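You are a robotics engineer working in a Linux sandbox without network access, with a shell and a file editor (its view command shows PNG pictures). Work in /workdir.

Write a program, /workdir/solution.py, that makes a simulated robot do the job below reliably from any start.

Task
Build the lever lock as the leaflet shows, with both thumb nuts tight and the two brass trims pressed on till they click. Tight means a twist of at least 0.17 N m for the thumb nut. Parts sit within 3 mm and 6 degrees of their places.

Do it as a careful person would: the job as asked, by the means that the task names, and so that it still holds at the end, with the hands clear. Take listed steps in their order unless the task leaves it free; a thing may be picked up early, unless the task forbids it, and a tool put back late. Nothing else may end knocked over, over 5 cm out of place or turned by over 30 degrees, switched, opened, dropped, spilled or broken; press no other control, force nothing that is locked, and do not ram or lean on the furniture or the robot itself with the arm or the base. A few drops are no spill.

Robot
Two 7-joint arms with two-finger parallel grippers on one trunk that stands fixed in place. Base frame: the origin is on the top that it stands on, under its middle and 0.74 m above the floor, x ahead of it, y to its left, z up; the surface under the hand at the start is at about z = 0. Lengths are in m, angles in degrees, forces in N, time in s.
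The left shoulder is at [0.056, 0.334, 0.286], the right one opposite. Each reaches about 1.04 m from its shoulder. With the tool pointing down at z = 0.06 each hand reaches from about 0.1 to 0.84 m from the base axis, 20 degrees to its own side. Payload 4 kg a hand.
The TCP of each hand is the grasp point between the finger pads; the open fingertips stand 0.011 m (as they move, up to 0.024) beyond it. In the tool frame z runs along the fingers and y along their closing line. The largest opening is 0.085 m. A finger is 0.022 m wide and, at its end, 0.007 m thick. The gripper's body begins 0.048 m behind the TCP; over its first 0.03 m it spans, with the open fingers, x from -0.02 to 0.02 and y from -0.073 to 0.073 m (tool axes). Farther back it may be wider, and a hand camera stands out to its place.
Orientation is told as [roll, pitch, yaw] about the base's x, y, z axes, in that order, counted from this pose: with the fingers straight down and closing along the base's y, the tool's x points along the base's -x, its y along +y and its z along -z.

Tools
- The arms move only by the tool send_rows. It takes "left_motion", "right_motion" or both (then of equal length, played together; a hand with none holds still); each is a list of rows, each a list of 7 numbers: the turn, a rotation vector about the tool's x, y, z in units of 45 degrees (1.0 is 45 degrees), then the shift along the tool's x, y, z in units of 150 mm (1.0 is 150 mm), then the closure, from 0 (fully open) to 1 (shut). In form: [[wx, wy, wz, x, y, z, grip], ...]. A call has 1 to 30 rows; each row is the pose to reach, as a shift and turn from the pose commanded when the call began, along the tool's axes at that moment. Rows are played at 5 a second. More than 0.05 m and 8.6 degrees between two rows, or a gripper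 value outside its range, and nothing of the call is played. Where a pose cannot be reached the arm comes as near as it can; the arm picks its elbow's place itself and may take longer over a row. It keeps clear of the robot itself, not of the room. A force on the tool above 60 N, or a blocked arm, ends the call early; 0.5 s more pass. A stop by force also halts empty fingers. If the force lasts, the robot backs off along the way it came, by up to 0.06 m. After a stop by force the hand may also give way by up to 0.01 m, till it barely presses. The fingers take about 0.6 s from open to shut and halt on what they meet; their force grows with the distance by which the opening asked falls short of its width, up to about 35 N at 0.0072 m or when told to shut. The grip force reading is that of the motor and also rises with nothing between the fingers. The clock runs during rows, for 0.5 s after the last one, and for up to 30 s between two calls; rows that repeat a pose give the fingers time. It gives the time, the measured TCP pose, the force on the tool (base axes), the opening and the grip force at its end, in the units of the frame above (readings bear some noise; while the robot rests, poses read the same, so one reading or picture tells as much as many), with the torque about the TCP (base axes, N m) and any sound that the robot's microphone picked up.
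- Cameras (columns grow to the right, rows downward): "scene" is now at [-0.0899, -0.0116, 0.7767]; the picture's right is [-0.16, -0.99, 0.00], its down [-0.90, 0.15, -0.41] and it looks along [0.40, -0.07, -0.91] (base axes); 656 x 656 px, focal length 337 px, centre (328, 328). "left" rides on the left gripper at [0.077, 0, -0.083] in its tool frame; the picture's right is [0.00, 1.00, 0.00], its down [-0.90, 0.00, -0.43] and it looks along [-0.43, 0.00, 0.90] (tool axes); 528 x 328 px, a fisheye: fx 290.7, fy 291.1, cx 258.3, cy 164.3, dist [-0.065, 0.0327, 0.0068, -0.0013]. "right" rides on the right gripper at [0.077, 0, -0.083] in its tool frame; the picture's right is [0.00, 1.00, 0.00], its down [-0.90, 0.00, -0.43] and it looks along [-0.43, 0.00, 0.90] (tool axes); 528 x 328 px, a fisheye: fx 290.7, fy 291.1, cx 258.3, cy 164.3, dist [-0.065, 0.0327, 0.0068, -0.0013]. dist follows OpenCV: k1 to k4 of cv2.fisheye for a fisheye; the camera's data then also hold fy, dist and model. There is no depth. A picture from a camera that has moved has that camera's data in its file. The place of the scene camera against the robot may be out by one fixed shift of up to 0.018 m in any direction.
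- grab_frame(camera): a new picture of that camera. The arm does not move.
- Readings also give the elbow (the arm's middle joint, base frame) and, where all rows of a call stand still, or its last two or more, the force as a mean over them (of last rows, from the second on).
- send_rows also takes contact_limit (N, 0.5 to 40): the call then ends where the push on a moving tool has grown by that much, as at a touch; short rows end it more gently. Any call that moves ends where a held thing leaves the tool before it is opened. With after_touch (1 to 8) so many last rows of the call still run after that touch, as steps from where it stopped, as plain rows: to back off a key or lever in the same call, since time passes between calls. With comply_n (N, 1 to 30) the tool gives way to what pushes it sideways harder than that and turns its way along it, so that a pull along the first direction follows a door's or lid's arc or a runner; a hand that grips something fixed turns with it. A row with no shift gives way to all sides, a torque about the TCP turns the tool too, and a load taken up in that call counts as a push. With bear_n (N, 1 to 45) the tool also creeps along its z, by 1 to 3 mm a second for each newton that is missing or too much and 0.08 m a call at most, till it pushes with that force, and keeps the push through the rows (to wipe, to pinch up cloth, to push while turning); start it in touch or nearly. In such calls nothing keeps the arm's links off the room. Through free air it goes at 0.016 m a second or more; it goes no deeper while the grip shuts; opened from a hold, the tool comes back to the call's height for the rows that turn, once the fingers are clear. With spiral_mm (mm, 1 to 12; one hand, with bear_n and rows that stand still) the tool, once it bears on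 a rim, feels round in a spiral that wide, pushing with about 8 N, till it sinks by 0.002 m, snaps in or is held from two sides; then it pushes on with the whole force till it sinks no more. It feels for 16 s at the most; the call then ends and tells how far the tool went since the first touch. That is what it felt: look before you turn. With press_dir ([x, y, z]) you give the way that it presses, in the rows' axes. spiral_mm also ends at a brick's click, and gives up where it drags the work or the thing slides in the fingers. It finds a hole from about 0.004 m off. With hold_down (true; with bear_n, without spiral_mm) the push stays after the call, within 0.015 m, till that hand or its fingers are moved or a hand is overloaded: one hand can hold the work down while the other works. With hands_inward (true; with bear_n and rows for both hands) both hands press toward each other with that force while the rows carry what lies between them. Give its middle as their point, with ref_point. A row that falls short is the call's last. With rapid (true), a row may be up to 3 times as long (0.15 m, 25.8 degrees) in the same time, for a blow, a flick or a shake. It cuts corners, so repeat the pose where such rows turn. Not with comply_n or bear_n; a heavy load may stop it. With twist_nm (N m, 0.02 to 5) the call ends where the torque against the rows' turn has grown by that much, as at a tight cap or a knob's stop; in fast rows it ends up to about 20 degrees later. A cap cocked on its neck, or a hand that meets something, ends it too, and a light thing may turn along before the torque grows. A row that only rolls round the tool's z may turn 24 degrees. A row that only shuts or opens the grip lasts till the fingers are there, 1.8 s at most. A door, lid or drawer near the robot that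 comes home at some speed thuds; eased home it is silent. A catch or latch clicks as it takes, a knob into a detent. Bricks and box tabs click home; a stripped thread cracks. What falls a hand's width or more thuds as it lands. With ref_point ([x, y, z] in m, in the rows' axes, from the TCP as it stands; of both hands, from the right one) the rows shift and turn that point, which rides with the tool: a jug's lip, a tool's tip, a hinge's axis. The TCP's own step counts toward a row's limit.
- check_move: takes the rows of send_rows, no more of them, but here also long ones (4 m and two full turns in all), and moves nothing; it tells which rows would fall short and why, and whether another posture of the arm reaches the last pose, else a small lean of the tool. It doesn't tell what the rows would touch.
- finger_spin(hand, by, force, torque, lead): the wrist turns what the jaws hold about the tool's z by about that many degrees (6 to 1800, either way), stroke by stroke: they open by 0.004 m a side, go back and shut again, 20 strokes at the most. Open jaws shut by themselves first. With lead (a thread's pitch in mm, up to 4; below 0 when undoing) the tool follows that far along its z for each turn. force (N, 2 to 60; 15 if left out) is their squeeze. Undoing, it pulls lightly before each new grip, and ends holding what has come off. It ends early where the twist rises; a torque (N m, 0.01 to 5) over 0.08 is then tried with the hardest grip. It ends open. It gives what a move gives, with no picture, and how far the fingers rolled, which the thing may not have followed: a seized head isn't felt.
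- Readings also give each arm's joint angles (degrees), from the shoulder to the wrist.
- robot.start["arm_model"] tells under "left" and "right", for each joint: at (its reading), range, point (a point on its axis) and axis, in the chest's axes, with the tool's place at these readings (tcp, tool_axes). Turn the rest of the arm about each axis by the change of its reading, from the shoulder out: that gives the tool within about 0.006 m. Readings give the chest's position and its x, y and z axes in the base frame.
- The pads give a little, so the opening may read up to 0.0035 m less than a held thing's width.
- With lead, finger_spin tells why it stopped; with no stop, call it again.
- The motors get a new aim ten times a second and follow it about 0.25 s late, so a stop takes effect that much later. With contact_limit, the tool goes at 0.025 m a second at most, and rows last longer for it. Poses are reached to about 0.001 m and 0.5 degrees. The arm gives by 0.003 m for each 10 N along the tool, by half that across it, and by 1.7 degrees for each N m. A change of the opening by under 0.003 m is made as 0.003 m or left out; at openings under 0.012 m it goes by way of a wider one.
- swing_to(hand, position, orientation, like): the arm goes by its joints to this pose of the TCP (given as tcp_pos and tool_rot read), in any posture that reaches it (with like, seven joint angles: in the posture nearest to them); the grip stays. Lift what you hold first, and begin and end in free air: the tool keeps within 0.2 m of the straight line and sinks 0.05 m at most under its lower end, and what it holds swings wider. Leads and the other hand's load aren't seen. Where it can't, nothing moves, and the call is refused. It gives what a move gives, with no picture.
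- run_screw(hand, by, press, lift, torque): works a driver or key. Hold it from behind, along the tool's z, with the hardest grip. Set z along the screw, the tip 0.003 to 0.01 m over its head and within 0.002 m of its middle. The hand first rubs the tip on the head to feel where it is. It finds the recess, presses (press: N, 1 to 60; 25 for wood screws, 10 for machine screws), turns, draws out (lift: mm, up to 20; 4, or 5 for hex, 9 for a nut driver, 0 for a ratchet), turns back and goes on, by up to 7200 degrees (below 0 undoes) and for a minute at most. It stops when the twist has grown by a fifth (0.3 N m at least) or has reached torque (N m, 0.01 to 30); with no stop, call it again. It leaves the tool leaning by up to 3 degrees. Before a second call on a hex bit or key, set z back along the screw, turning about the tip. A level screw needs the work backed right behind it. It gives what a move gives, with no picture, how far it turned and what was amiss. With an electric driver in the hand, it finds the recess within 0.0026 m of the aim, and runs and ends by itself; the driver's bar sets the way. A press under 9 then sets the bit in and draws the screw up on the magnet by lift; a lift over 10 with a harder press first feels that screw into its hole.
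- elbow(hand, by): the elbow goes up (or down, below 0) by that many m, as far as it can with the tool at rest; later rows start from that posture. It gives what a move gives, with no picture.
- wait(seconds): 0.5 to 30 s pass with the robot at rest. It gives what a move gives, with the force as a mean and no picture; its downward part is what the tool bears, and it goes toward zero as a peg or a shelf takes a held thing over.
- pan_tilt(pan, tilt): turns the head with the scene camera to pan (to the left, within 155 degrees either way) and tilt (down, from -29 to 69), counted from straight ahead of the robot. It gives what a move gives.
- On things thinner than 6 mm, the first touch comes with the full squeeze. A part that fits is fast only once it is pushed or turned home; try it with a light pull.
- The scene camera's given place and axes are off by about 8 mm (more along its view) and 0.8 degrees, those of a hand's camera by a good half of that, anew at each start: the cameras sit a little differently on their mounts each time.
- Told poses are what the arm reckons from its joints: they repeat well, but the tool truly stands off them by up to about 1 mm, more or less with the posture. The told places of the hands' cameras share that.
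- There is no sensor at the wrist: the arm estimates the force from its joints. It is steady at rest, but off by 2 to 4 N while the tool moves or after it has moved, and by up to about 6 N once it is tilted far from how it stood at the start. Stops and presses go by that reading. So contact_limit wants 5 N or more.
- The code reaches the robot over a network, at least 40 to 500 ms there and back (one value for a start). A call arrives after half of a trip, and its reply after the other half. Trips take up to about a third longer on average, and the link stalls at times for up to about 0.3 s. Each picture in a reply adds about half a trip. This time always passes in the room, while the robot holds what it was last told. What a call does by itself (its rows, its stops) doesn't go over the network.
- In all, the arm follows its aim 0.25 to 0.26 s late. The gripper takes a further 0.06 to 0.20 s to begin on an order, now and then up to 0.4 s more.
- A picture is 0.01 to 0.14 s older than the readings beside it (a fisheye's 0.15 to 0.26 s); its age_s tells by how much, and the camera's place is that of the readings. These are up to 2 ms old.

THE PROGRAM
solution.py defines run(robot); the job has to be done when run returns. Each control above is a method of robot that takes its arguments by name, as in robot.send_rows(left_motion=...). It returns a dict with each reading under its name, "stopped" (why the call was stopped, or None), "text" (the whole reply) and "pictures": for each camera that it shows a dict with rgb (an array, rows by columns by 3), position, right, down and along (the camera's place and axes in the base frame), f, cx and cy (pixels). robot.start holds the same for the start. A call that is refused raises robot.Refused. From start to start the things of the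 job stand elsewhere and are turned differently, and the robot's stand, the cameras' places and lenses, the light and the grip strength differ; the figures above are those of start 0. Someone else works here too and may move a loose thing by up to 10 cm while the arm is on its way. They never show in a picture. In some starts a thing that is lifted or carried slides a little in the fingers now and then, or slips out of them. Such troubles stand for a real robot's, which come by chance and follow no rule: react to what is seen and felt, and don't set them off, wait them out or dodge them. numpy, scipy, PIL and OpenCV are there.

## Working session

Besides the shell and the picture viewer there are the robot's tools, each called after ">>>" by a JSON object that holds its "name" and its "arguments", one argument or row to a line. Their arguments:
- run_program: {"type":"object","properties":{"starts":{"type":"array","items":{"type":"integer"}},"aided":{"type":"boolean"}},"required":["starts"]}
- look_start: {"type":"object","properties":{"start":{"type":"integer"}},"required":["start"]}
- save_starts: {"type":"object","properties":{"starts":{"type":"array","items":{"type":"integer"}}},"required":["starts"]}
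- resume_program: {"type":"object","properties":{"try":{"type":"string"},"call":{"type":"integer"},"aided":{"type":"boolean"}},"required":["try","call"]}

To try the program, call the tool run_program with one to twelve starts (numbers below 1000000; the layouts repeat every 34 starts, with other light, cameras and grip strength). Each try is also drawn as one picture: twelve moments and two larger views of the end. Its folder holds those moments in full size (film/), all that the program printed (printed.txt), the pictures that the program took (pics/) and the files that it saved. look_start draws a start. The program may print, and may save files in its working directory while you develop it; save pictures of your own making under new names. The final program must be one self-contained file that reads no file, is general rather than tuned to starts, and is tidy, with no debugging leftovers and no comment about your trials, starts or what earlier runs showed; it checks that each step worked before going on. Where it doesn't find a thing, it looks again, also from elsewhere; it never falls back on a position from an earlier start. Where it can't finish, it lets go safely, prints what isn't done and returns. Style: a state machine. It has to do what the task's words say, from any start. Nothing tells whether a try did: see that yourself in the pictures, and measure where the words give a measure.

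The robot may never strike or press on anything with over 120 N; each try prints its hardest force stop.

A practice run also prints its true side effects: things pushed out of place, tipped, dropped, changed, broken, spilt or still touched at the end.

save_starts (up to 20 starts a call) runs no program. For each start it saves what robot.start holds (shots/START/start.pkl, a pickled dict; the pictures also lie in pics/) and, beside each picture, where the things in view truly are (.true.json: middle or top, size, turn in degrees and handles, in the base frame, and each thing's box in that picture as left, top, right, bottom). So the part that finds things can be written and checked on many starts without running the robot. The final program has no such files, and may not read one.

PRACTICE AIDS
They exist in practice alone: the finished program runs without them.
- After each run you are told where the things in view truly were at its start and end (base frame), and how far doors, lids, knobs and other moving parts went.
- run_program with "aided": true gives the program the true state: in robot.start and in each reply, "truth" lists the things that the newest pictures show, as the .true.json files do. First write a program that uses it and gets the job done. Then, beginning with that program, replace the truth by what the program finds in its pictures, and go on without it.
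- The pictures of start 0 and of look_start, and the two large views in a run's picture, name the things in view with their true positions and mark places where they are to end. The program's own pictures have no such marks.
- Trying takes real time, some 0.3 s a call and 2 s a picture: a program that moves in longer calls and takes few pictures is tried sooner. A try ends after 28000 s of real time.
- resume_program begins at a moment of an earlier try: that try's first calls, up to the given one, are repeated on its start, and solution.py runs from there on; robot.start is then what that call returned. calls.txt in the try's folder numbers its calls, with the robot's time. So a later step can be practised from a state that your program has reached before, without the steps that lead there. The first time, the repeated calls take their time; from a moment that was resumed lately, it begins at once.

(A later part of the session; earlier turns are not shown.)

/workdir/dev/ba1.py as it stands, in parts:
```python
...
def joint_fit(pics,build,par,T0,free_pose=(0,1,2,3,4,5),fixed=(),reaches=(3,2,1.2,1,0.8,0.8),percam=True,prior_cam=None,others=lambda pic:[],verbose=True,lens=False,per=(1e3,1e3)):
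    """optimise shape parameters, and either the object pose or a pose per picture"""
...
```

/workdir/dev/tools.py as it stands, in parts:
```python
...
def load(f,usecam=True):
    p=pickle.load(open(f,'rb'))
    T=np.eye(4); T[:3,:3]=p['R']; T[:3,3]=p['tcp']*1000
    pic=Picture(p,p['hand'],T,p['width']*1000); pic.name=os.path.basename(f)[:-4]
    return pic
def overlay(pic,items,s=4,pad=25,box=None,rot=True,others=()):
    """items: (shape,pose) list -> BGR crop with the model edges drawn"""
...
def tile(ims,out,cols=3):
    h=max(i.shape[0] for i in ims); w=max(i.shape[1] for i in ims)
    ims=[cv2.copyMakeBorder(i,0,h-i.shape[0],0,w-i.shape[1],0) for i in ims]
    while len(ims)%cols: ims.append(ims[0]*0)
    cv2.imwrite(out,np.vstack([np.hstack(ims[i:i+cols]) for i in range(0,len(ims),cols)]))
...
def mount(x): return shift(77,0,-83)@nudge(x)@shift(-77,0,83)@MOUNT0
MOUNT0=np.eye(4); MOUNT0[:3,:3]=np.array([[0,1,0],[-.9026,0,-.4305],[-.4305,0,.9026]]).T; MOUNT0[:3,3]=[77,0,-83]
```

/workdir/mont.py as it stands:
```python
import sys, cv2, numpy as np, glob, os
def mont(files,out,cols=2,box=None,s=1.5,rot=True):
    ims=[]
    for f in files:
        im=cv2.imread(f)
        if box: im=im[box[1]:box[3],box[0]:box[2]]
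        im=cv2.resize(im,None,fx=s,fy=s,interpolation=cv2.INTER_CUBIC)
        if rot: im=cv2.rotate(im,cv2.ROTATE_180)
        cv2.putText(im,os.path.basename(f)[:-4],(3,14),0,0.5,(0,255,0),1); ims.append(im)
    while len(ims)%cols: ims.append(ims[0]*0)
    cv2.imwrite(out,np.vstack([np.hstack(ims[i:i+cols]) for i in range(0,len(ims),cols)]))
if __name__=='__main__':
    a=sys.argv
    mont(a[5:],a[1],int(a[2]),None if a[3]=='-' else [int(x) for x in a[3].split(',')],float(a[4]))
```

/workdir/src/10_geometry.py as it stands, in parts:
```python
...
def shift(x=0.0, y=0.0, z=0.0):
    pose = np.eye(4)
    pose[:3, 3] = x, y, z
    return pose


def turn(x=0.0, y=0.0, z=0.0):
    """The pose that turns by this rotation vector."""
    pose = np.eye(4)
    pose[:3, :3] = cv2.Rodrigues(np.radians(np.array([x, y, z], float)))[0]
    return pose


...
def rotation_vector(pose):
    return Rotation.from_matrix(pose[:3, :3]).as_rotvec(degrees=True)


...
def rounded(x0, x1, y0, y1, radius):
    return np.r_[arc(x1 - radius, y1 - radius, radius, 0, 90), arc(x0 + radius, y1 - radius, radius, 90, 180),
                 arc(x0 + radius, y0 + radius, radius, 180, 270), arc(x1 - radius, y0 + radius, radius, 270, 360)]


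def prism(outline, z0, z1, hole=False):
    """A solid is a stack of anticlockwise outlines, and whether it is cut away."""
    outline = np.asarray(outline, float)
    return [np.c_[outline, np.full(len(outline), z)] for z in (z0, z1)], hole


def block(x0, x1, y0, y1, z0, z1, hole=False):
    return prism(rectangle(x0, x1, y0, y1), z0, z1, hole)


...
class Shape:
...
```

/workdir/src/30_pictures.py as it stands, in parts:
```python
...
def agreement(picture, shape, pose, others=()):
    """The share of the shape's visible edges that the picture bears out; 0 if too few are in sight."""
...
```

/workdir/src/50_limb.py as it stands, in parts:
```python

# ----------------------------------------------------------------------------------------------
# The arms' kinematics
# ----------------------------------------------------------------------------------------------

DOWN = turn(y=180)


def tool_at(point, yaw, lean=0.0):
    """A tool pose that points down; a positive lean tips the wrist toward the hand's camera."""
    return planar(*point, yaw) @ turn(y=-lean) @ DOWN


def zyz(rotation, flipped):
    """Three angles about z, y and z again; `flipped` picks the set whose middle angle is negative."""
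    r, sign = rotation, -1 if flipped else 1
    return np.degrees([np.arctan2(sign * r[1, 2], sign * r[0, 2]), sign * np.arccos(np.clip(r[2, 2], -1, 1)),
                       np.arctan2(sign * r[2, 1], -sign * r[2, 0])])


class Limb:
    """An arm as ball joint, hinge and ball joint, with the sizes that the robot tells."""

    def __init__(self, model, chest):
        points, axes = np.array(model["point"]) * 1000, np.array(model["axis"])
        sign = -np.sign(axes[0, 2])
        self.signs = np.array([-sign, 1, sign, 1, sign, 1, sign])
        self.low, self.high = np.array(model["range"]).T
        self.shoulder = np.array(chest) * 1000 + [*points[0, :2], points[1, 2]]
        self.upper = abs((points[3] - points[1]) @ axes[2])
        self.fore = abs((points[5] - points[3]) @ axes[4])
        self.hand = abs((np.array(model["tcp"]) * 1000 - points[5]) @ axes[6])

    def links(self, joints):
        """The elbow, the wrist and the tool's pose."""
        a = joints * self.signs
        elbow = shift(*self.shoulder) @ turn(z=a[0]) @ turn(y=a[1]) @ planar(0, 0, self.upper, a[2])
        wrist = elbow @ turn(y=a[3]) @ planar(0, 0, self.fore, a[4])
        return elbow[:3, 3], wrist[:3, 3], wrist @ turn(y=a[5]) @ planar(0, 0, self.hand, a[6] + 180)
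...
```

>>> {"name": "run_program", "arguments": {
  "starts": [0,21],
  "aided": true
}}

```text
start 0: the program ran to its end; ended at 76 s after 33 calls; force stops 0; side effects: none; picture: runs/007_start0/film.png
truly, at the start (base frame, m): latch bolt middle [0.24, 0.137, 0.009], turned 92.0 degrees; latch spring middle [0.387, -0.128, 0.007], turned -140.0 degrees; latch follower middle [0.075, 0.079, 0.011], turned 70.0 degrees; snib slide middle [0.507, 0.227, 0.01], turned -31.0 degrees; dead bolt middle [0.188, 0.255, 0.012], turned 172.0 degrees; red lever plate middle [0.481, -0.111, 0.018], turned -90.0 degrees; blue lever plate middle [0.425, -0.205, 0.018], turned -90.0 degrees; yellow lever plate middle [0.481, -0.017, 0.018], turned -90.0 degrees; green lever plate middle [0.425, -0.017, 0.018], turned -90.0 degrees; purple lever plate middle [0.425, -0.111, 0.018], turned -90.0 degrees; key barrel middle [0.16, -0.083, 0.011], turned 5.0 degrees; spacer sleeve middle [0.316, -0.475, 0.013], turned 48.0 degrees; spacer sleeve middle [0.217, -0.212, 0.013], turned 175.0 degrees; clear lock plate middle [0.224, -0.339, 0.009], turned 146.0 degrees; spindle knob middle [0.507, -0.376, 0.012], turned 145.0 degrees; lever key middle [0.452, -0.298, 0.044], turned -94.0 degrees
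truly, at the end (base frame, m): latch bolt middle [0.24, 0.137, 0.009], turned 92.0 degrees; latch spring middle [0.387, -0.128, 0.007], turned -140.0 degrees; latch follower middle [0.075, 0.079, 0.011], turned 70.0 degrees; snib slide middle [0.507, 0.227, 0.01], turned -31.0 degrees; dead bolt middle [0.188, 0.255, 0.012], turned 172.0 degrees; red lever plate middle [0.481, -0.111, 0.018], turned -90.0 degrees; blue lever plate middle [0.425, -0.205, 0.018], turned -90.0 degrees; yellow lever plate middle [0.481, -0.017, 0.018], turned -90.0 degrees; green lever plate middle [0.425, -0.017, 0.018], turned -90.0 degrees; purple lever plate middle [0.425, -0.111, 0.018], turned -90.0 degrees; key barrel middle [0.16, -0.083, 0.011], turned 5.0 degrees; spacer sleeve middle [0.316, -0.475, 0.013], turned 48.0 degrees; spacer sleeve middle [0.217, -0.212, 0.013], turned 175.0 degrees; clear lock plate middle [0.224, -0.339, 0.009], turned 146.0 degrees; spindle knob middle [0.507, -0.376, 0.012], turned 145.0 degrees; lever key middle [0.452, -0.298, 0.044], turned -94.0 degrees
8.4]
want [250. 560. 350.] [-50.45  -1.7   -0.   100.29   0.    81.41  30.45] 2.3s None []
    left [250.  560.3 349.5] [-0.1, 0.2, -159.8] F [1.4, -1.7, -0.8] J [-59.4, -1.6, -8.4, 100.3, -0.3, 81.1, 30.9] t 5.6
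want [ 294. -110.  200.] [ 43.25   9.78  -0.   117.63   0.    52.59  46.75] 2.6s None []
    right [ 293.6 -109.9  200. ] [0.0, 0.0, -90.1] F [0.5, 1.1, 0.1] J [39.0, 9.9, -4.7, 117.6, 1.0, 52.5, 45.7] t 11.1
want [ 294. -110.  200.] [  43.25    9.78   -0.    117.63   -0.     52.59 -133.25] 4.2s None []
    right [ 293.8 -109.8  199.9] [-0.1, 0.0, 90.3] F [-0.4, 0.2, -0.1] J [43.7, 9.7, 0.7, 117.7, -0.1, 52.4, -132.7] t 20.9
want [ 294. -110.  200.] [ 43.25   9.78  -0.   117.63  -0.    52.59 -43.25] 2.4s None []
    right [ 293.9 -109.7  199.6] [0.2, 0.0, -180.0] F [0.2, 0.0, -1.0] J [40.1, 10.1, -3.6, 117.4, 0.9, 52.7, -44.1] t 26.2
want [ 250. -400.  200.] [ 60.13 -18.64  62.54 134.33  19.96  56.17 -10.3 ] 1.7s None []
    right [ 249.9 -400.1  199.7] [0.1, 0.2, 179.8] F [0.1, 0.9, -0.1] J [56.1, -19.3, 60.5, 135.9, 20.6, 55.5, -9.2] t 29.7
want [ 294. -110.  200.] [ 98.59  21.45  71.53 117.63 -24.22  57.71 -14.81] 1.4s None []
    right [ 294.3 -109.   200.1] [0.3, 0.0, -179.9] F [0.2, -1.0, 0.4] J [99.2, 17.9, 70.5, 118.9, -20.0, 56.7, -18.1] t 32.6
want [ 294. -110.  200.] [ 43.25   9.78  -0.   117.63  -0.    52.59 -43.25] 1.8s None []
    right [ 293.5 -109.9  199.9] [0.2, 0.1, 179.8] F [-1.4, -1.4, -2.0] J [43.9, 9.8, 0.7, 117.6, 0.2, 52.6, -43.5] t 36.5
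[ 293.66 -110.44    0.06] [  0.12  -0.17 -89.97]
STOPPED stopped in row 14 (right hand): the force on the tool changed by as much as was asked; the commanded pose now lies on the row's line, as far along as the tool got
depth 3 thickness 10.374035284893118 [0.8, -0.9, -0.3]
STOPPED stopped in row 14 (right hand): the force on the tool changed by as much as was asked; the commanded pose now lies on the row's line, as far along as the tool got
depth 10 thickness 10.273885092111577 [0.0, -1.0, 0.9]
STOPPED stopped in row 14 (right hand): the force on the tool changed by as much as was asked; the commanded pose now lies on the row's line, as far along as the tool got
depth 16 thickness 10.373985216454535 [-0.7, 0.0, -1.1]
STOPPED stopped in row 13 (right hand): the force on the tool changed by as much as was asked; the commanded pose now lies on the row's line, as far along as the tool got
depth 21 thickness 10.474035272358883 [-0.1, -0.8, -0.2]
[ 292.57 -110.78   -1.04] [  0.04  -0.04 -89.85]

start 21: the program ran to its end; ended at 116 s after 61 calls; force stops 0; side effects: none; picture: runs/007_start21/film.png
truly, at the start (base frame, m): latch bolt middle [0.323, 0.568, 0.009], turned 89.0 degrees; latch spring middle [0.498, 0.607, 0.007], turned -41.0 degrees; latch follower middle [0.23, 0.768, 0.011], turned 5.0 degrees; snib slide middle [0.172, 0.645, 0.01], turned 10.0 degrees; dead bolt middle [-0.001, 0.578, 0.012], turned 156.0 degrees; red lever plate middle [0.484, 0.38, 0.018], turned -91.0 degrees; blue lever plate middle [0.426, 0.287, 0.018], turned -91.0 degrees; yellow lever plate middle [0.486, 0.474, 0.018], turned -91.0 degrees; green lever plate middle [0.43, 0.475, 0.018], turned -91.0 degrees; purple lever plate middle [0.428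, 0.381, 0.018], turned -91.0 degrees; key barrel middle [0.383, 0.66, 0.011], turned 60.0 degrees; spacer sleeve middle [0.19, 0.336, 0.013], turned -78.0 degrees; spacer sleeve middle [0.114, 0.198, 0.013], turned -91.0 degrees; clear lock plate middle [0.29, 0.179, 0.009], turned -86.0 degrees; spindle knob middle [0.58, 0.123, 0.034], turned -93.0 degrees; lever key middle [0.463, 0.175, 0.044], turned -87.0 degrees
truly, at the end (base frame, m): latch bolt middle [0.323, 0.568, 0.009], turned 89.0 degrees; latch spring middle [0.498, 0.607, 0.007], turned -41.0 degrees; latch follower middle [0.23, 0.768, 0.011], turned 5.0 degrees; snib slide middle [0.172, 0.645, 0.01], turned 10.0 degrees; dead bolt middle [-0.001, 0.578, 0.012], turned 156.0 degrees; red lever plate middle [0.484, 0.38, 0.018], turned -91.0 degrees; blue lever plate middle [0.426, 0.287, 0.018], turned -91.0 degrees; yellow lever plate middle [0.486, 0.474, 0.018], turned -91.0 degrees; green lever plate middle [0.43, 0.475, 0.018], turned -91.0 degrees; purple lever plate middle [0.428, 0.381, 0.018], turned -91.0 degrees; key barrel middle [0.383, 0.66, 0.011], turned 60.0 degrees; spacer sleeve middle [0.19, 0.336, 0.013], turned -78.0 degrees; spacer sleeve middle [0.114, 0.198, 0.013], turned -91.0 degrees; clear lock plate middle [0.29, 0.179, 0.009], turned -86.0 degrees; spindle knob middle [0.58, 0.123, 0.034], turned -93.0 degrees; lever key middle [0.463, 0.175, 0.044], turned -87.0 degrees
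8  -0.    70.28 -25.11 111.45 -47.6 ] 1.6s None []
    right [229.4   0.3 400.3] [-0.2, -34.7, 179.9] F [0.0, -0.4, 0.9] J [43.4, 22.9, 0.0, 70.6, -25.0, 111.1, -47.6] t 101.0
want [ 200. -100.  250.] [ 58.65  -1.16  -0.   119.01  -0.    62.14 -88.65] 1.6s None []
    right [ 199.6 -100.2  250.2] [-0.1, -0.1, 150.0] F [-1.2, -0.6, 0.2] J [55.3, -1.2, -3.0, 119.1, -0.2, 62.0, -88.2] t 105.2
want [   0. -170.  250.] [103.98  -3.4    0.   123.32  -3.72  74.69 -12.54] 2.3s None []
    right [   0.2 -169.7  249.5] [0.1, -15.0, -90.1] F [0.9, -0.9, -1.5] J [100.1, -3.2, -3.5, 123.2, -3.8, 74.6, -12.2] t 110.2
(0, -130) right hand would fall short: row 1 (row 1: joint 4 at its end (1 is at the shoulder); short by 0.04 m and 3.0 degrees; no clear posture reaches the last pose from here; it does with the tool turned by [0.0, -15.0, 0.0] degrees about the base axes)
(0, -110) right hand would fall short: row 1 (row 1: the arm would meet the robot's body; short by 0.033 m and 2.0 degrees; no clear posture reaches the last pose from here; it does with the tool turned by [0.0, 30.0, 0.0] degrees about the base axes)
(0, -100) right hand would fall short: row 1 (row 1: the arm would meet the robot's body; short by 0.061 m and 4.0 degrees; no clear posture reaches the last pose from here; it does with the tool turned by [0.0, 15.0, 0.0] degrees about the base axes)
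(0, -90) right hand would fall short: row 1 (row 1: the arm would meet the robot's body; short by 0.079 m and 5.0 degrees; no clear posture reaches the last pose from here; it does with the tool turned by [0.0, 30.0, 0.0] degrees about the base axes)
(0, -80) right hand would fall short: row 1 (row 1: the arm would meet the robot's body; short by 0.091 m and 6.0 degrees; no clear posture reaches the last pose from here; it does with the tool turned by [0.0, 30.0, 0.0] degrees about the base axes)
(0, -70) right hand would fall short: row 1 (row 1: the arm would meet the robot's body; short by 0.1 m and 6.0 degrees; no clear posture reaches the last pose from here; it does with the tool turned by [0.0, 30.0, 0.0] degrees about the base axes)
(100, 0) every row is in reach
(120, 0) every row is in reach
(140, 0) every row is in reach
(80, 80) every row is in reach
(60, 60) right hand would fall short: row 3 (row 3: the arm would meet the robot's body; short by 0.022 m and 0.0 degrees; no clear posture reaches the last pose from here; it does with the tool turned by [-30.0, 5.0, 0.0] degrees about the base axes)
```

```bash
cd /workdir && head -4 runs/007_start0/printed.txt | cut -c1-400; cut -c1-200 runs/007_start21/printed.txt | sed -n 4,66p; python mont.py v/a.png 3 - 1.2 runs/007_start21/trunk?.png
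```

```text
{'signs': array([-1.,  1.,  1.,  1.,  1.,  1.,  1.]), 'low': array([-175., -126., -175.,    2., -175., -117., -175.]), 'high': array([175., 126., 175., 145., 175., 117., 175.]), 'shoulder': array([ 60. , 329.9, 285.8]), 'upper': np.float64(420.85184), 'fore': np.float64(314.41807), 'hand': np.float64(309.50017)}
[412.88 231.68 321.76] [396.1 233.5 328. ]
[ 454.36 -105.32  316.19] [ 447.4 -107.1  318.4]
want [250. 560. 350.] [-50.45  -1.7   -0.   100.29   0.    81.41  30.45] 2.3s None []
want [380. 400. 300.] [-12.35   3.88   0.   103.91  -0.    72.21 -67.65] 1.8s None []
    left [379.9 399.3 300.2] [-0.1, 0.0, -100.0] F [-0.9, -0.3, -0.8] J [-14.4, 3.9, -2.1, 103.9, 0.2, 72.3, -67.7] t 4.4
want [380. 400. 200.] [-12.35  10.58   0.   116.57   0.    52.85  12.35] 2.0s None []
    left [380.  399.7 199.8] [-0.1, -0.1, -180.0] F [-1.5, -0.3, -0.3] J [-12.3, 10.6, 0.1, 116.5, 0.1, 53.0, 12.3] t 9.5
want [ 400. -330.  300.] [  0.02   5.53  -0.   102.07   0.    72.4    9.98] 3.3s None []
    right [ 400.2 -329.6  300.4] [0.1, 0.1, -170.1] F [-0.1, -0.8, -0.2] J [0.2, 5.5, 0.3, 102.2, 0.1, 72.3, 10.0] t 16.6
want [310. 380. 160.] [-11.32   6.25   0.   131.99   0.    41.76   1.32] 1.0s None []
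    left [310.1 379.8 159.5] [-0.2, 0.0, -170.0] F [1.5, -0.2, -0.6] J [-10.6, 6.3, 0.8, 132.1, 0.2, 41.6, 1.2] t 18.5
  down left [309.4 379.8  90.4] [0.2, 0.0, -170.0] F [0.8, -0.5, -1.2] J [-11.4, 17.5, 0.6, 138.5, -1.0, 24.0, 2.9] t 19.8
        pred [-11.32  17.63   0.   138.4    0.    23.97   1.32]
  up left [310.5 380.1 160.5] [0.0, 0.0, -170.0] F [-0.4, -1.8, -2.3] J [-10.9, 6.2, 0.8, 131.9, -0.1, 41.8, 1.8] t 21.3
want [310. 380. 160.] [ 53.21  20.35  80.4  131.99 -27.52  47.91  35.82] 2.0s None []
    left [309.4 379.8 159.7] [-0.1, -0.3, -170.0] F [-0.2, -0.4, -3.0] J [55.6, 16.1, 81.5, 133.5, -21.9, 46.5, 31.1] t 26.1
  down left [310.9 380.1  90.2] [0.1, 0.2, -170.0] F [0.3, -1.1, 0.6] J [33.9, 25.8, 60.2, 139.9, -42.6, 34.0, 50.9] t 27.5
        pred [ 32.29  27.24  57.49 138.4  -43.52  34.09  50.26]
  up left [310.5 379.6 160.2] [0.3, 0.5, -170.0] F [1.3, 0.4, -0.6] J [56.3, 15.1, 82.1, 134.0, -21.8, 45.6, 31.0] t 28.8
want [290. 380. 160.] [ 58.56  19.49  87.02 134.85 -26.93  47.38  37.26] 0.7s None []
    left [290. 380. 160.] [0.2, 0.4, -170.0] F [2.8, 0.4, -1.3] J [64.2, 14.8, 92.1, 136.9, -21.3, 45.4, 33.2] t 30.4
  down left [289.2 380.6  90. ] [-0.2, -0.5, -169.9] F [-0.1, -0.8, -0.3] J [36.3, 25.4, 64.6, 142.9, -43.3, 33.9, 54.1] t 31.9
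        pred [ 33.57  26.06  60.04 141.63 -44.62  32.8   53.42]
  up left [290.1 379.2 159.5] [0.1, 0.0, -170.0] F [0.0, 0.2, -2.9] J [63.2, 14.8, 90.8, 136.7, -21.2, 45.6, 32.8] t 33.4
want [270. 380. 160.] [ 46.21  21.43  74.5  130.28 -21.21  55.64  32.81] 0.7s None []
    left [269.8 380.4 160. ] [0.1, -10.0, -170.0] F [2.1, 1.5, -2.1] J [48.7, 18.6, 77.2, 132.0, -18.3, 55.0, 31.4] t 35.1
  down left [270.5 379.8  90.3] [0.0, -10.2, -170.0] F [0.7, -1.1, 0.0] J [32.0, 29.1, 60.6, 137.6, -33.5, 42.8, 45.4] t 36.4
        pred [ 28.26  28.75  54.54 136.28 -32.22  41.16  41.91]
  up left [269.6 379.5 159.5] [0.1, -9.7, -170.0] F [-2.0, -0.3, -1.1] J [48.5, 17.7, 76.3, 132.3, -17.6, 54.3, 30.2] t 37.8
want [240. 380. 160.] [ 44.12  21.71  73.43 131.31 -18.29  58.34  32.59] 0.8s None []
    left [239.6 380.1 160. ] [0.1, -14.7, -170.1] F [1.6, 0.3, -1.9] J [45.7, 17.4, 74.1, 133.2, -14.2, 57.0, 29.1] t 39.1
  down left [239.9 381.   89.4] [-0.2, -15.5, -169.7] F [0.7, 0.9, 0.1] J [29.3, 29.9, 58.8, 138.3, -29.1, 44.8, 43.2] t 40.4
        pred [ 26.14  29.4   53.42 137.16 -28.31  43.34  40.42]
  up left [240.  378.8 160.8] [0.3, -14.4, -170.3] F [0.4, -1.4, -2.7] J [46.4, 16.9, 74.3, 133.3, -14.0, 56.9, 28.7] t 41.8
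want [220. 380. 160.] [ 36.72  23.7   66.   129.89 -15.48  62.46  31.27] 0.6s None []
    left [220.2 380.4 160.3] [0.0, -22.0, -169.8] F [2.4, -0.8, -0.5] J [38.3, 21.4, 67.9, 131.4, -13.3, 62.2, 30.2] t 43.2
  down left [219.6 380.1  89.5] [0.0, -22.2, -170.3] F [0.0, 0.5, -0.1] J [26.2, 32.8, 55.8, 136.5, -25.5, 49.2, 41.4] t 44.6
        pred [ 22.1   32.04  49.32 135.08 -23.78  47.8   37.  ]
  up left [220.3 379.8 160.4] [0.2, -21.6, -170.0] F [1.1, -0.8, -1.7] J [38.5, 20.8, 68.0, 131.6, -13.2, 61.9, 30.0] t 45.9
want [220. 380. 160.] [-65.43  23.7  -66.   129.89  18.71  63.99 -24.64] 2.9s None []
    left [220.3 379.9 160.2] [0.0, -22.2, -170.0] F [0.6, -1.5, -2.6] J [-62.9, 25.2, -62.7, 128.3, 19.9, 64.1, -24.4] t 52.8
  down left [219.8 380.5  89.3] [-0.2, -22.2, -169.9] F [0.3, -2.3, -1.0] J [-52.5, 35.7, -52.2, 133.8, 31.4, 51.3, -35.5] t 54.1
        pred [-50.82  32.04 -49.32 135.08  27.38  49.63 -31.29]
  up left [219.7 379.2 160.7] [0.2, -21.4, -170.1] F [1.2, -1.7, -2.2] J [-64.1, 24.5, -63.4, 128.9, 19.6, 63.3, -23.8] t 55.5
want [380. 450. 250.] [-20.56   8.44   0.   108.5    0.    63.06   0.56] 1.6s None []
    left [380.4 450.1 250.3] [0.1, -0.1, -159.8] F [0.0, -0.7, -1.4] J [-21.0, 8.5, -0.1, 108.4, -0.1, 63.2, 0.8] t 59.4
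want [200. 650. 330.] [-66.35   5.71   0.    96.2   -0.    78.09  -3.65] 1.5s None []
    left [199.5 650.  330.6] [0.3, 0.1, -110.2] F [1.4, 0.7, -1.8] J [-63.9, 5.5, 3.5, 96.3, -0.7, 78.1, -2.3] t 62.5
want [-100.  600.  330.] [-120.61    0.91    0.    101.38   -0.     77.71    0.61] 1.3s None []
    left [-100.5  600.2  330.1] [0.2, 0.0, -60.1] F [2.1, 1.8, -1.2] J [-98.9, 0.3, 22.5, 102.0, -0.4, 77.7, 1.6] t 65.9
want [ 380. -100.  300.] [35.7  12.65 -0.   93.37 -0.   73.98 -5.7 ] 1.2s None []
    right [380.2 -99.3 300.3] [-0.1, 0.1, -150.0] F [1.5, -2.2, 0.4] J [34.3, 12.7, -1.5, 93.3, 0.3, 73.9, -5.8] t 68.6
want [300. 250. 200.] [67.51 49.05 -0.   50.47  0.   80.48  2.49] 1.3s None []
    right [300.1 250.4 199.8] [0.1, -0.3, -110.1] F [-0.4, -0.7, -0.9] J [67.0, 49.4, -1.3, 49.8, 1.0, 81.1, 1.9] t 71.6
want [280. 330. 140.] [71.55 65.13 -0.   27.27  0.   87.6  18.45] 1.1s None []
    right [280.4 329.9 139.6] [-0.2, -0.3, -89.9] F [0.2, -0.8, 0.2] J [71.3, 65.6, -0.2, 26.4, 0.1, 88.3, 18.6] t 73.8
  down right [279.3 330.   90.6] [0.2, 0.1, -90.0] F [0.4, -0.2, 1.0] J [71.5, 66.3, -0.3, 33.8, 0.5, 79.8, 18.3] t 75.1
want [280. 380. 140.] [71.45 64.2  -0.   30.18 -3.26 76.15 19.06] 0.7s None []
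    right [280.3 380.6 140.3] [0.0, 9.9, -90.0] F [0.6, -0.9, -0.1] J [70.9, 64.6, -2.2, 29.3, -1.2, 76.7, 18.6] t 78.1
  down right [279.4 379.5  89.7] [-0.1, 9.8, -90.0] F [0.3, -0.6, 0.0] J [71.4, 66.0, 0.2, 35.4, -3.7, 69.3, 19.7] t 79.5
want [280. 410. 140.] [71.55 65.28 -0.   28.87 -4.95 71.65 19.42] 0.5s None []
    right [280.6 410.1 140.5] [0.0, 15.0, -90.0] F [0.9, -1.4, 0.7] J [71.3, 65.3, -0.7, 28.8, -4.3, 71.7, 19.3] t 82.1
  down right [279.2 409.9  89.8] [0.0, 15.1, -90.0] F [0.6, 0.6, 1.2] J [71.2, 66.9, -1.0, 34.6, -4.2, 64.2, 19.8] t 83.4
want [280. 450. 140.] [71.27 63.31  0.   36.61 -9.36 56.6  22.27] 0.8s None []
    right [280.4 450.1 139.8] [-0.1, 24.9, -90.0] F [1.2, -0.3, 1.3] J [70.8, 63.6, -1.0, 36.1, -8.4, 57.0, 22.0] t 86.7
  down right [279.8 449.6  89.7] [-0.2, 24.9, -90.0] F [0.3, -1.0, 0.3] J [70.6, 65.9, -1.7, 40.3, -8.4, 50.5, 23.1] t 88.0
```

View /workdir/v/a.png

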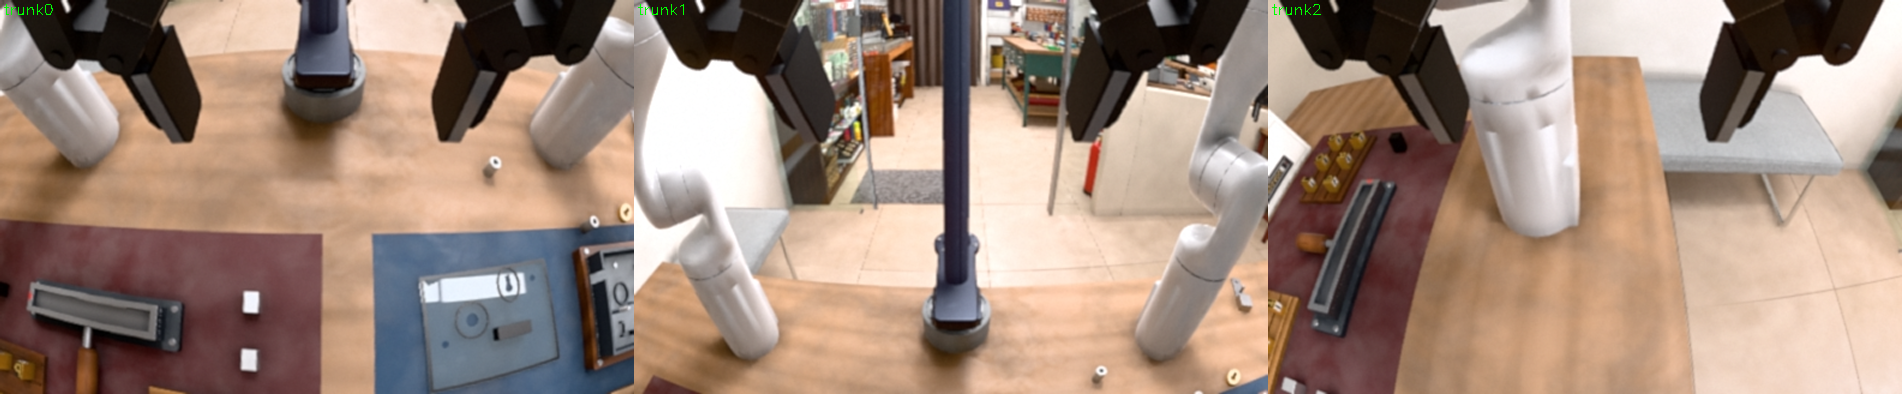

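```bash
cd /workdir
python - <<'E'
import re
s=open('/workdir/src/20_shapes.py').read()
s=s.replace('''

# ----------------------------------------------------------------------------------------------
# The lock's case.''','''

# ----------------------------------------------------------------------------------------------
# The gripper, in the tool's axes
# ----------------------------------------------------------------------------------------------

WIDE = 85.2
DOWN = turn(y=180)
CAMERA_MOUNT = shift(77, 0, -83) @ turn(y=-25.5) @ turn(z=90)


def tip_depth(opening):
    """How far the fingertips stand beyond the TCP; they swing on links 57.5 mm long."""
    return np.sqrt(57.5 ** 2 - (opening / 2 - 5.7) ** 2) - 33.5


def finger_poses(tool, opening):
    return [tool @ turn(z=side) @ shift(0, opening / 2, tip_depth(opening)) for side in (0, 180)]


# One finger, from the middle of its pad's end, a little larger than life: what it may hide.
FINGER = Shape(block(-12, 12, -0.8, 8.5, -39, 1), block(-9, 9, 8, 14.5, -42, -4),
               block(-21, 21, -8, 35, -62, -37), spacing=5)


def open_pads():
    """The metal and rubber layers of both pads with the gripper wide open."""
    outline = rounded(-11, 11, tip_depth(WIDE) - 38.5, tip_depth(WIDE), 2.6)
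    layers = [(42.9, 44.25), (44.25, 49.5), (-44.25, -42.9), (-49.5, -44.25)]
    return Shape(*(prism(outline, *layer) for layer in layers), spacing=0.8, pose=turn(x=90))


PADS = open_pads()


# ----------------------------------------------------------------------------------------------
# The lock's case.''')
open('/workdir/src/20_shapes.py','w').write(s)
s=open('/workdir/src/50_limb.py').read()
s=s.replace("DOWN = turn(y=180)\n\n\n","")
open('/workdir/src/50_limb.py','w').write(s)
E
cat > /tmp/t.py <<'E'
exec(open('/workdir/dev/tools.py').read())
print(CAMERA_MOUNT,MOUNT0)
out=pickle.load(open('/workdir/dev/case1.pkl','rb'))
ims=[]
for s,h in [(0,'r'),(0,'l'),(1,'r'),(1,'l')]:
    pics=[load(f) for f in sorted(glob.glob(f'/workdir/runs/005_start{s}/*_{h}[0-9]*.pkl'))][::6]
    for p in pics: p.pose=shift(z=-0.8)@mount(out['cal',s,h])
    T=fit(pics,PADS,np.eye(4),[5,5,5,1,1,1],reaches=(2,1.5,1,1,1,1))
    Ts=[fit([p],PADS,np.eye(4),[5,5,5,1,1,1],reaches=(2,1.5,1,1,1,1)) for p in pics]
    print(s,h,T[:3,3],rotation_vector(T),np.std([[*t[:3,3],*rotation_vector(t)] for t in Ts],0),agreement(pics[0],PADS,T))
    p=pics[2]; p.rgb=(255*(p.rgb/255)**.5).astype(np.uint8)
    if h=='r': ims+=[overlay(p,[(PADS,np.eye(4))],5,box=[330,190,510,328]),overlay(p,[(PADS,np.eye(4))],5,box=[10,190,190,328])]
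tile(ims,'/workdir/v/a.png',2)
E
python /tmp/t.py
```

```text
[[  0.    -0.9   -0.43  77.  ]
 [  1.     0.     0.     0.  ]
 [  0.    -0.43   0.9  -83.  ]
 [  0.     0.     0.     1.  ]] [[  0.    -0.9   -0.43  77.  ]
 [  1.     0.     0.     0.  ]
 [  0.    -0.43   0.9  -83.  ]
 [  0.     0.     0.     1.  ]]
0 r [-0.05  0.18  0.19] [ 0.06 -0.13 -0.04] [0.03 0.03 0.09 0.03 0.06 0.1 ] 0.713690683938709
0 l [0.03 0.15 0.11] [ 0.1  -0.21  0.03] [0.06 0.04 0.06 0.03 0.08 0.09] 0.6937697000639856
1 r [-0.03  0.07 -0.03] [ 0.08 -0.1   0.1 ] [0.02 0.02 0.07 0.04 0.04 0.06] 0.7068424515804256
1 l [-0.17  0.08 -0.  ] [ 0.01 -0.49 -0.11] [0.06 0.11 0.09 0.09 0.09 0.26] 0.6036115885372584
```

View /workdir/v/a.png

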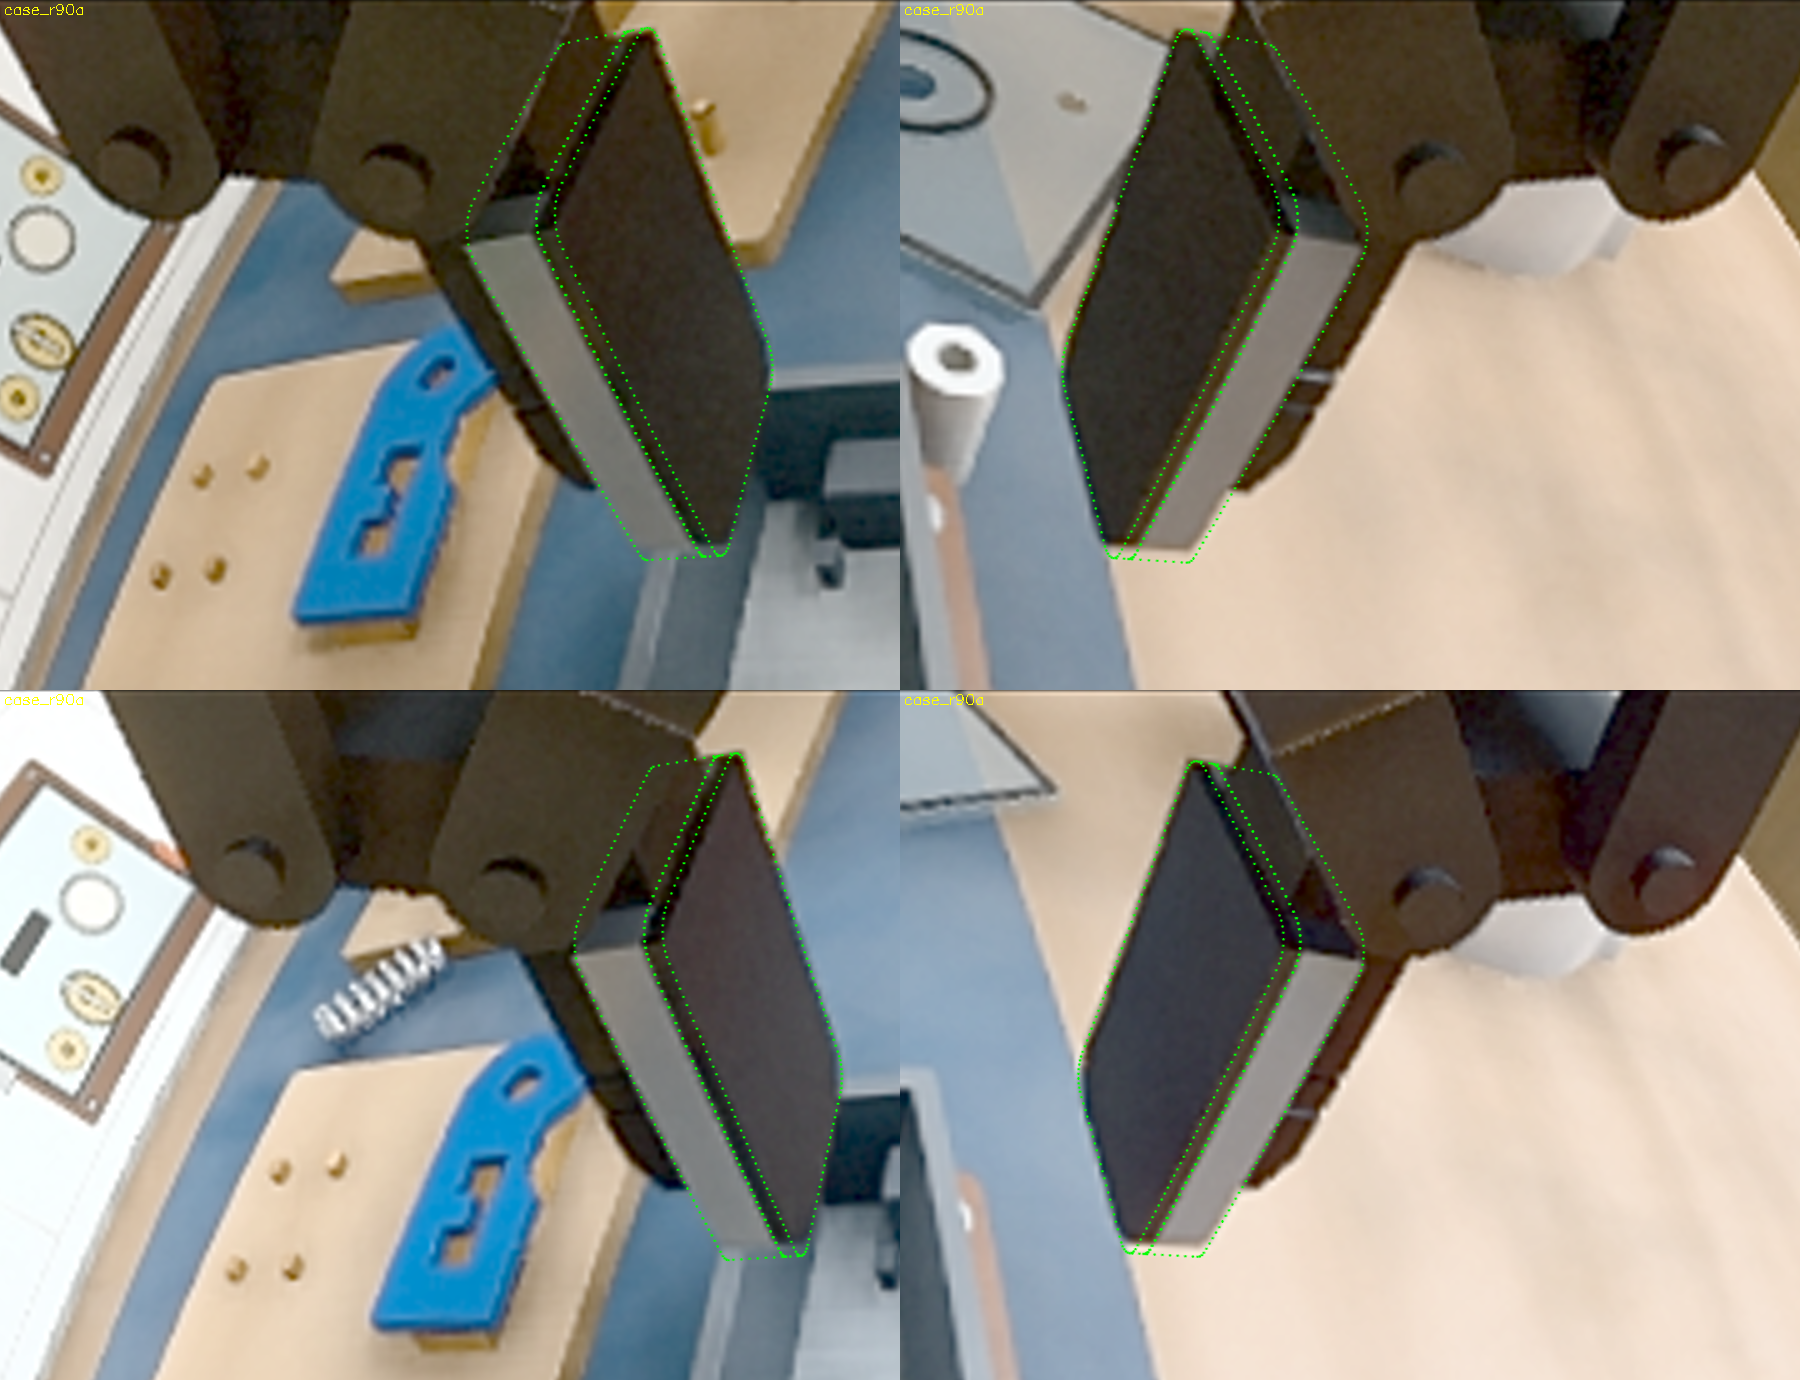

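```bash
cd /workdir && cat > dev/fing2.py <<'E'
__name__='x'
exec(open('/workdir/dev/ba1.py').read())
out=pickle.load(open('/workdir/dev/case1.pkl','rb'))
def pads(p):
    def ol(w,a,b,c,d): return [(-w+c,a),(w-c,a),(w,a+c),(w,b-d),(w-d,b),(-w+d,b),(-w,b-d),(-w,a+c)]
    S=[]
    for s in (1,-1):
        S+=[prism(ol(p['w2'],p['a2'],p['b2'],p['c2'],p['d2']),*sorted((s*p['y0'],s*p['y1']))),prism(ol(11,p['a'],p['b'],p['c'],p['d']),*sorted((s*p['y1'],s*p['y2'])))]
    sh=Shape(*S,spacing=0.8,pose=turn(x=90))
    hid=(sh.points[:,2]<-25)&(sh.points[:,0]<8)
    sh.faces[hid]=0; sh.crease[hid]=False
    return sh
P=dict(y0=42.9,y1=44.25,y2=49.5,a=-28,b=10.4,c=1.5,d=2.9,w2=11,a2=-28,b2=10.4,c2=1.5,d2=2.9)
sets={}
for s,h in [(0,'r'),(0,'l'),(1,'r'),(1,'l')]:
    pics=[load(f) for f in sorted(glob.glob(f'/workdir/runs/005_start{s}/*_{h}[0-9]*.pkl'))][::5]
    for p in pics: p.pose=shift(z=-0.8)@mount(out['cal',s,h])
    sets[s,h]=pics
q,_=joint_fit(sum(sets.values(),[]),pads,P,np.eye(4),free_pose=(),reaches=(2,2,1.5,1,1,1))
sh=pads(q); ims=[]
for k,pics in sets.items():
    T=fit(pics,sh,np.eye(4),[5,5,5,1,1,1],reaches=(2,1.5,1,1,1,1))
    Ts=[fit([p],sh,np.eye(4),[5,5,5,1,1,1],reaches=(2,1.5,1,1,1,1)) for p in pics]
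    print(k,T[:3,3],rotation_vector(T),np.std([[*t[:3,3],*rotation_vector(t)] for t in Ts],0),agreement(pics[0],sh,T))
for k in [(0,'r'),(1,'l')]:
    p=sets[k][2]; p.rgb=(255*(p.rgb/255)**.5).astype(np.uint8)
    ims+=[overlay(p,[(sh,np.eye(4))],5,box=[320,180,440,328]),overlay(p,[(sh,np.eye(4))],5,box=[70,180,190,328])]
tile(ims,'/workdir/v/a.png',4)
E
python dev/fing2.py
```

```text
rms 0.244 meanw 0.36 y0=42.91 y1=44.28 y2=49.48 a=-28.19 b=10.34? c=1.59 d=2.96? w2=10.96 a2=-28.16 b2=10.73 c2=1.58 d2=3.28
(0, 'r') [-0.02  0.22  0.11] [0.04 0.04 0.02] [0.02 0.02 0.05 0.05 0.02 0.07] 0.8838453210579943
(0, 'l') [0.07 0.16 0.25] [0.08 0.01 0.06] [0.05 0.02 0.05 0.05 0.04 0.08] 0.839099911431781
(1, 'r') [-0.02  0.09 -0.12] [0.07 0.04 0.18] [0.03 0.02 0.12 0.06 0.04 0.07] 0.8933535154842096
(1, 'l') [-0.18  0.22 -0.23] [ 0.18 -0.06  0.15] [0.05 0.06 0.08 0.08 0.11 0.11] 0.8117465427958984
```

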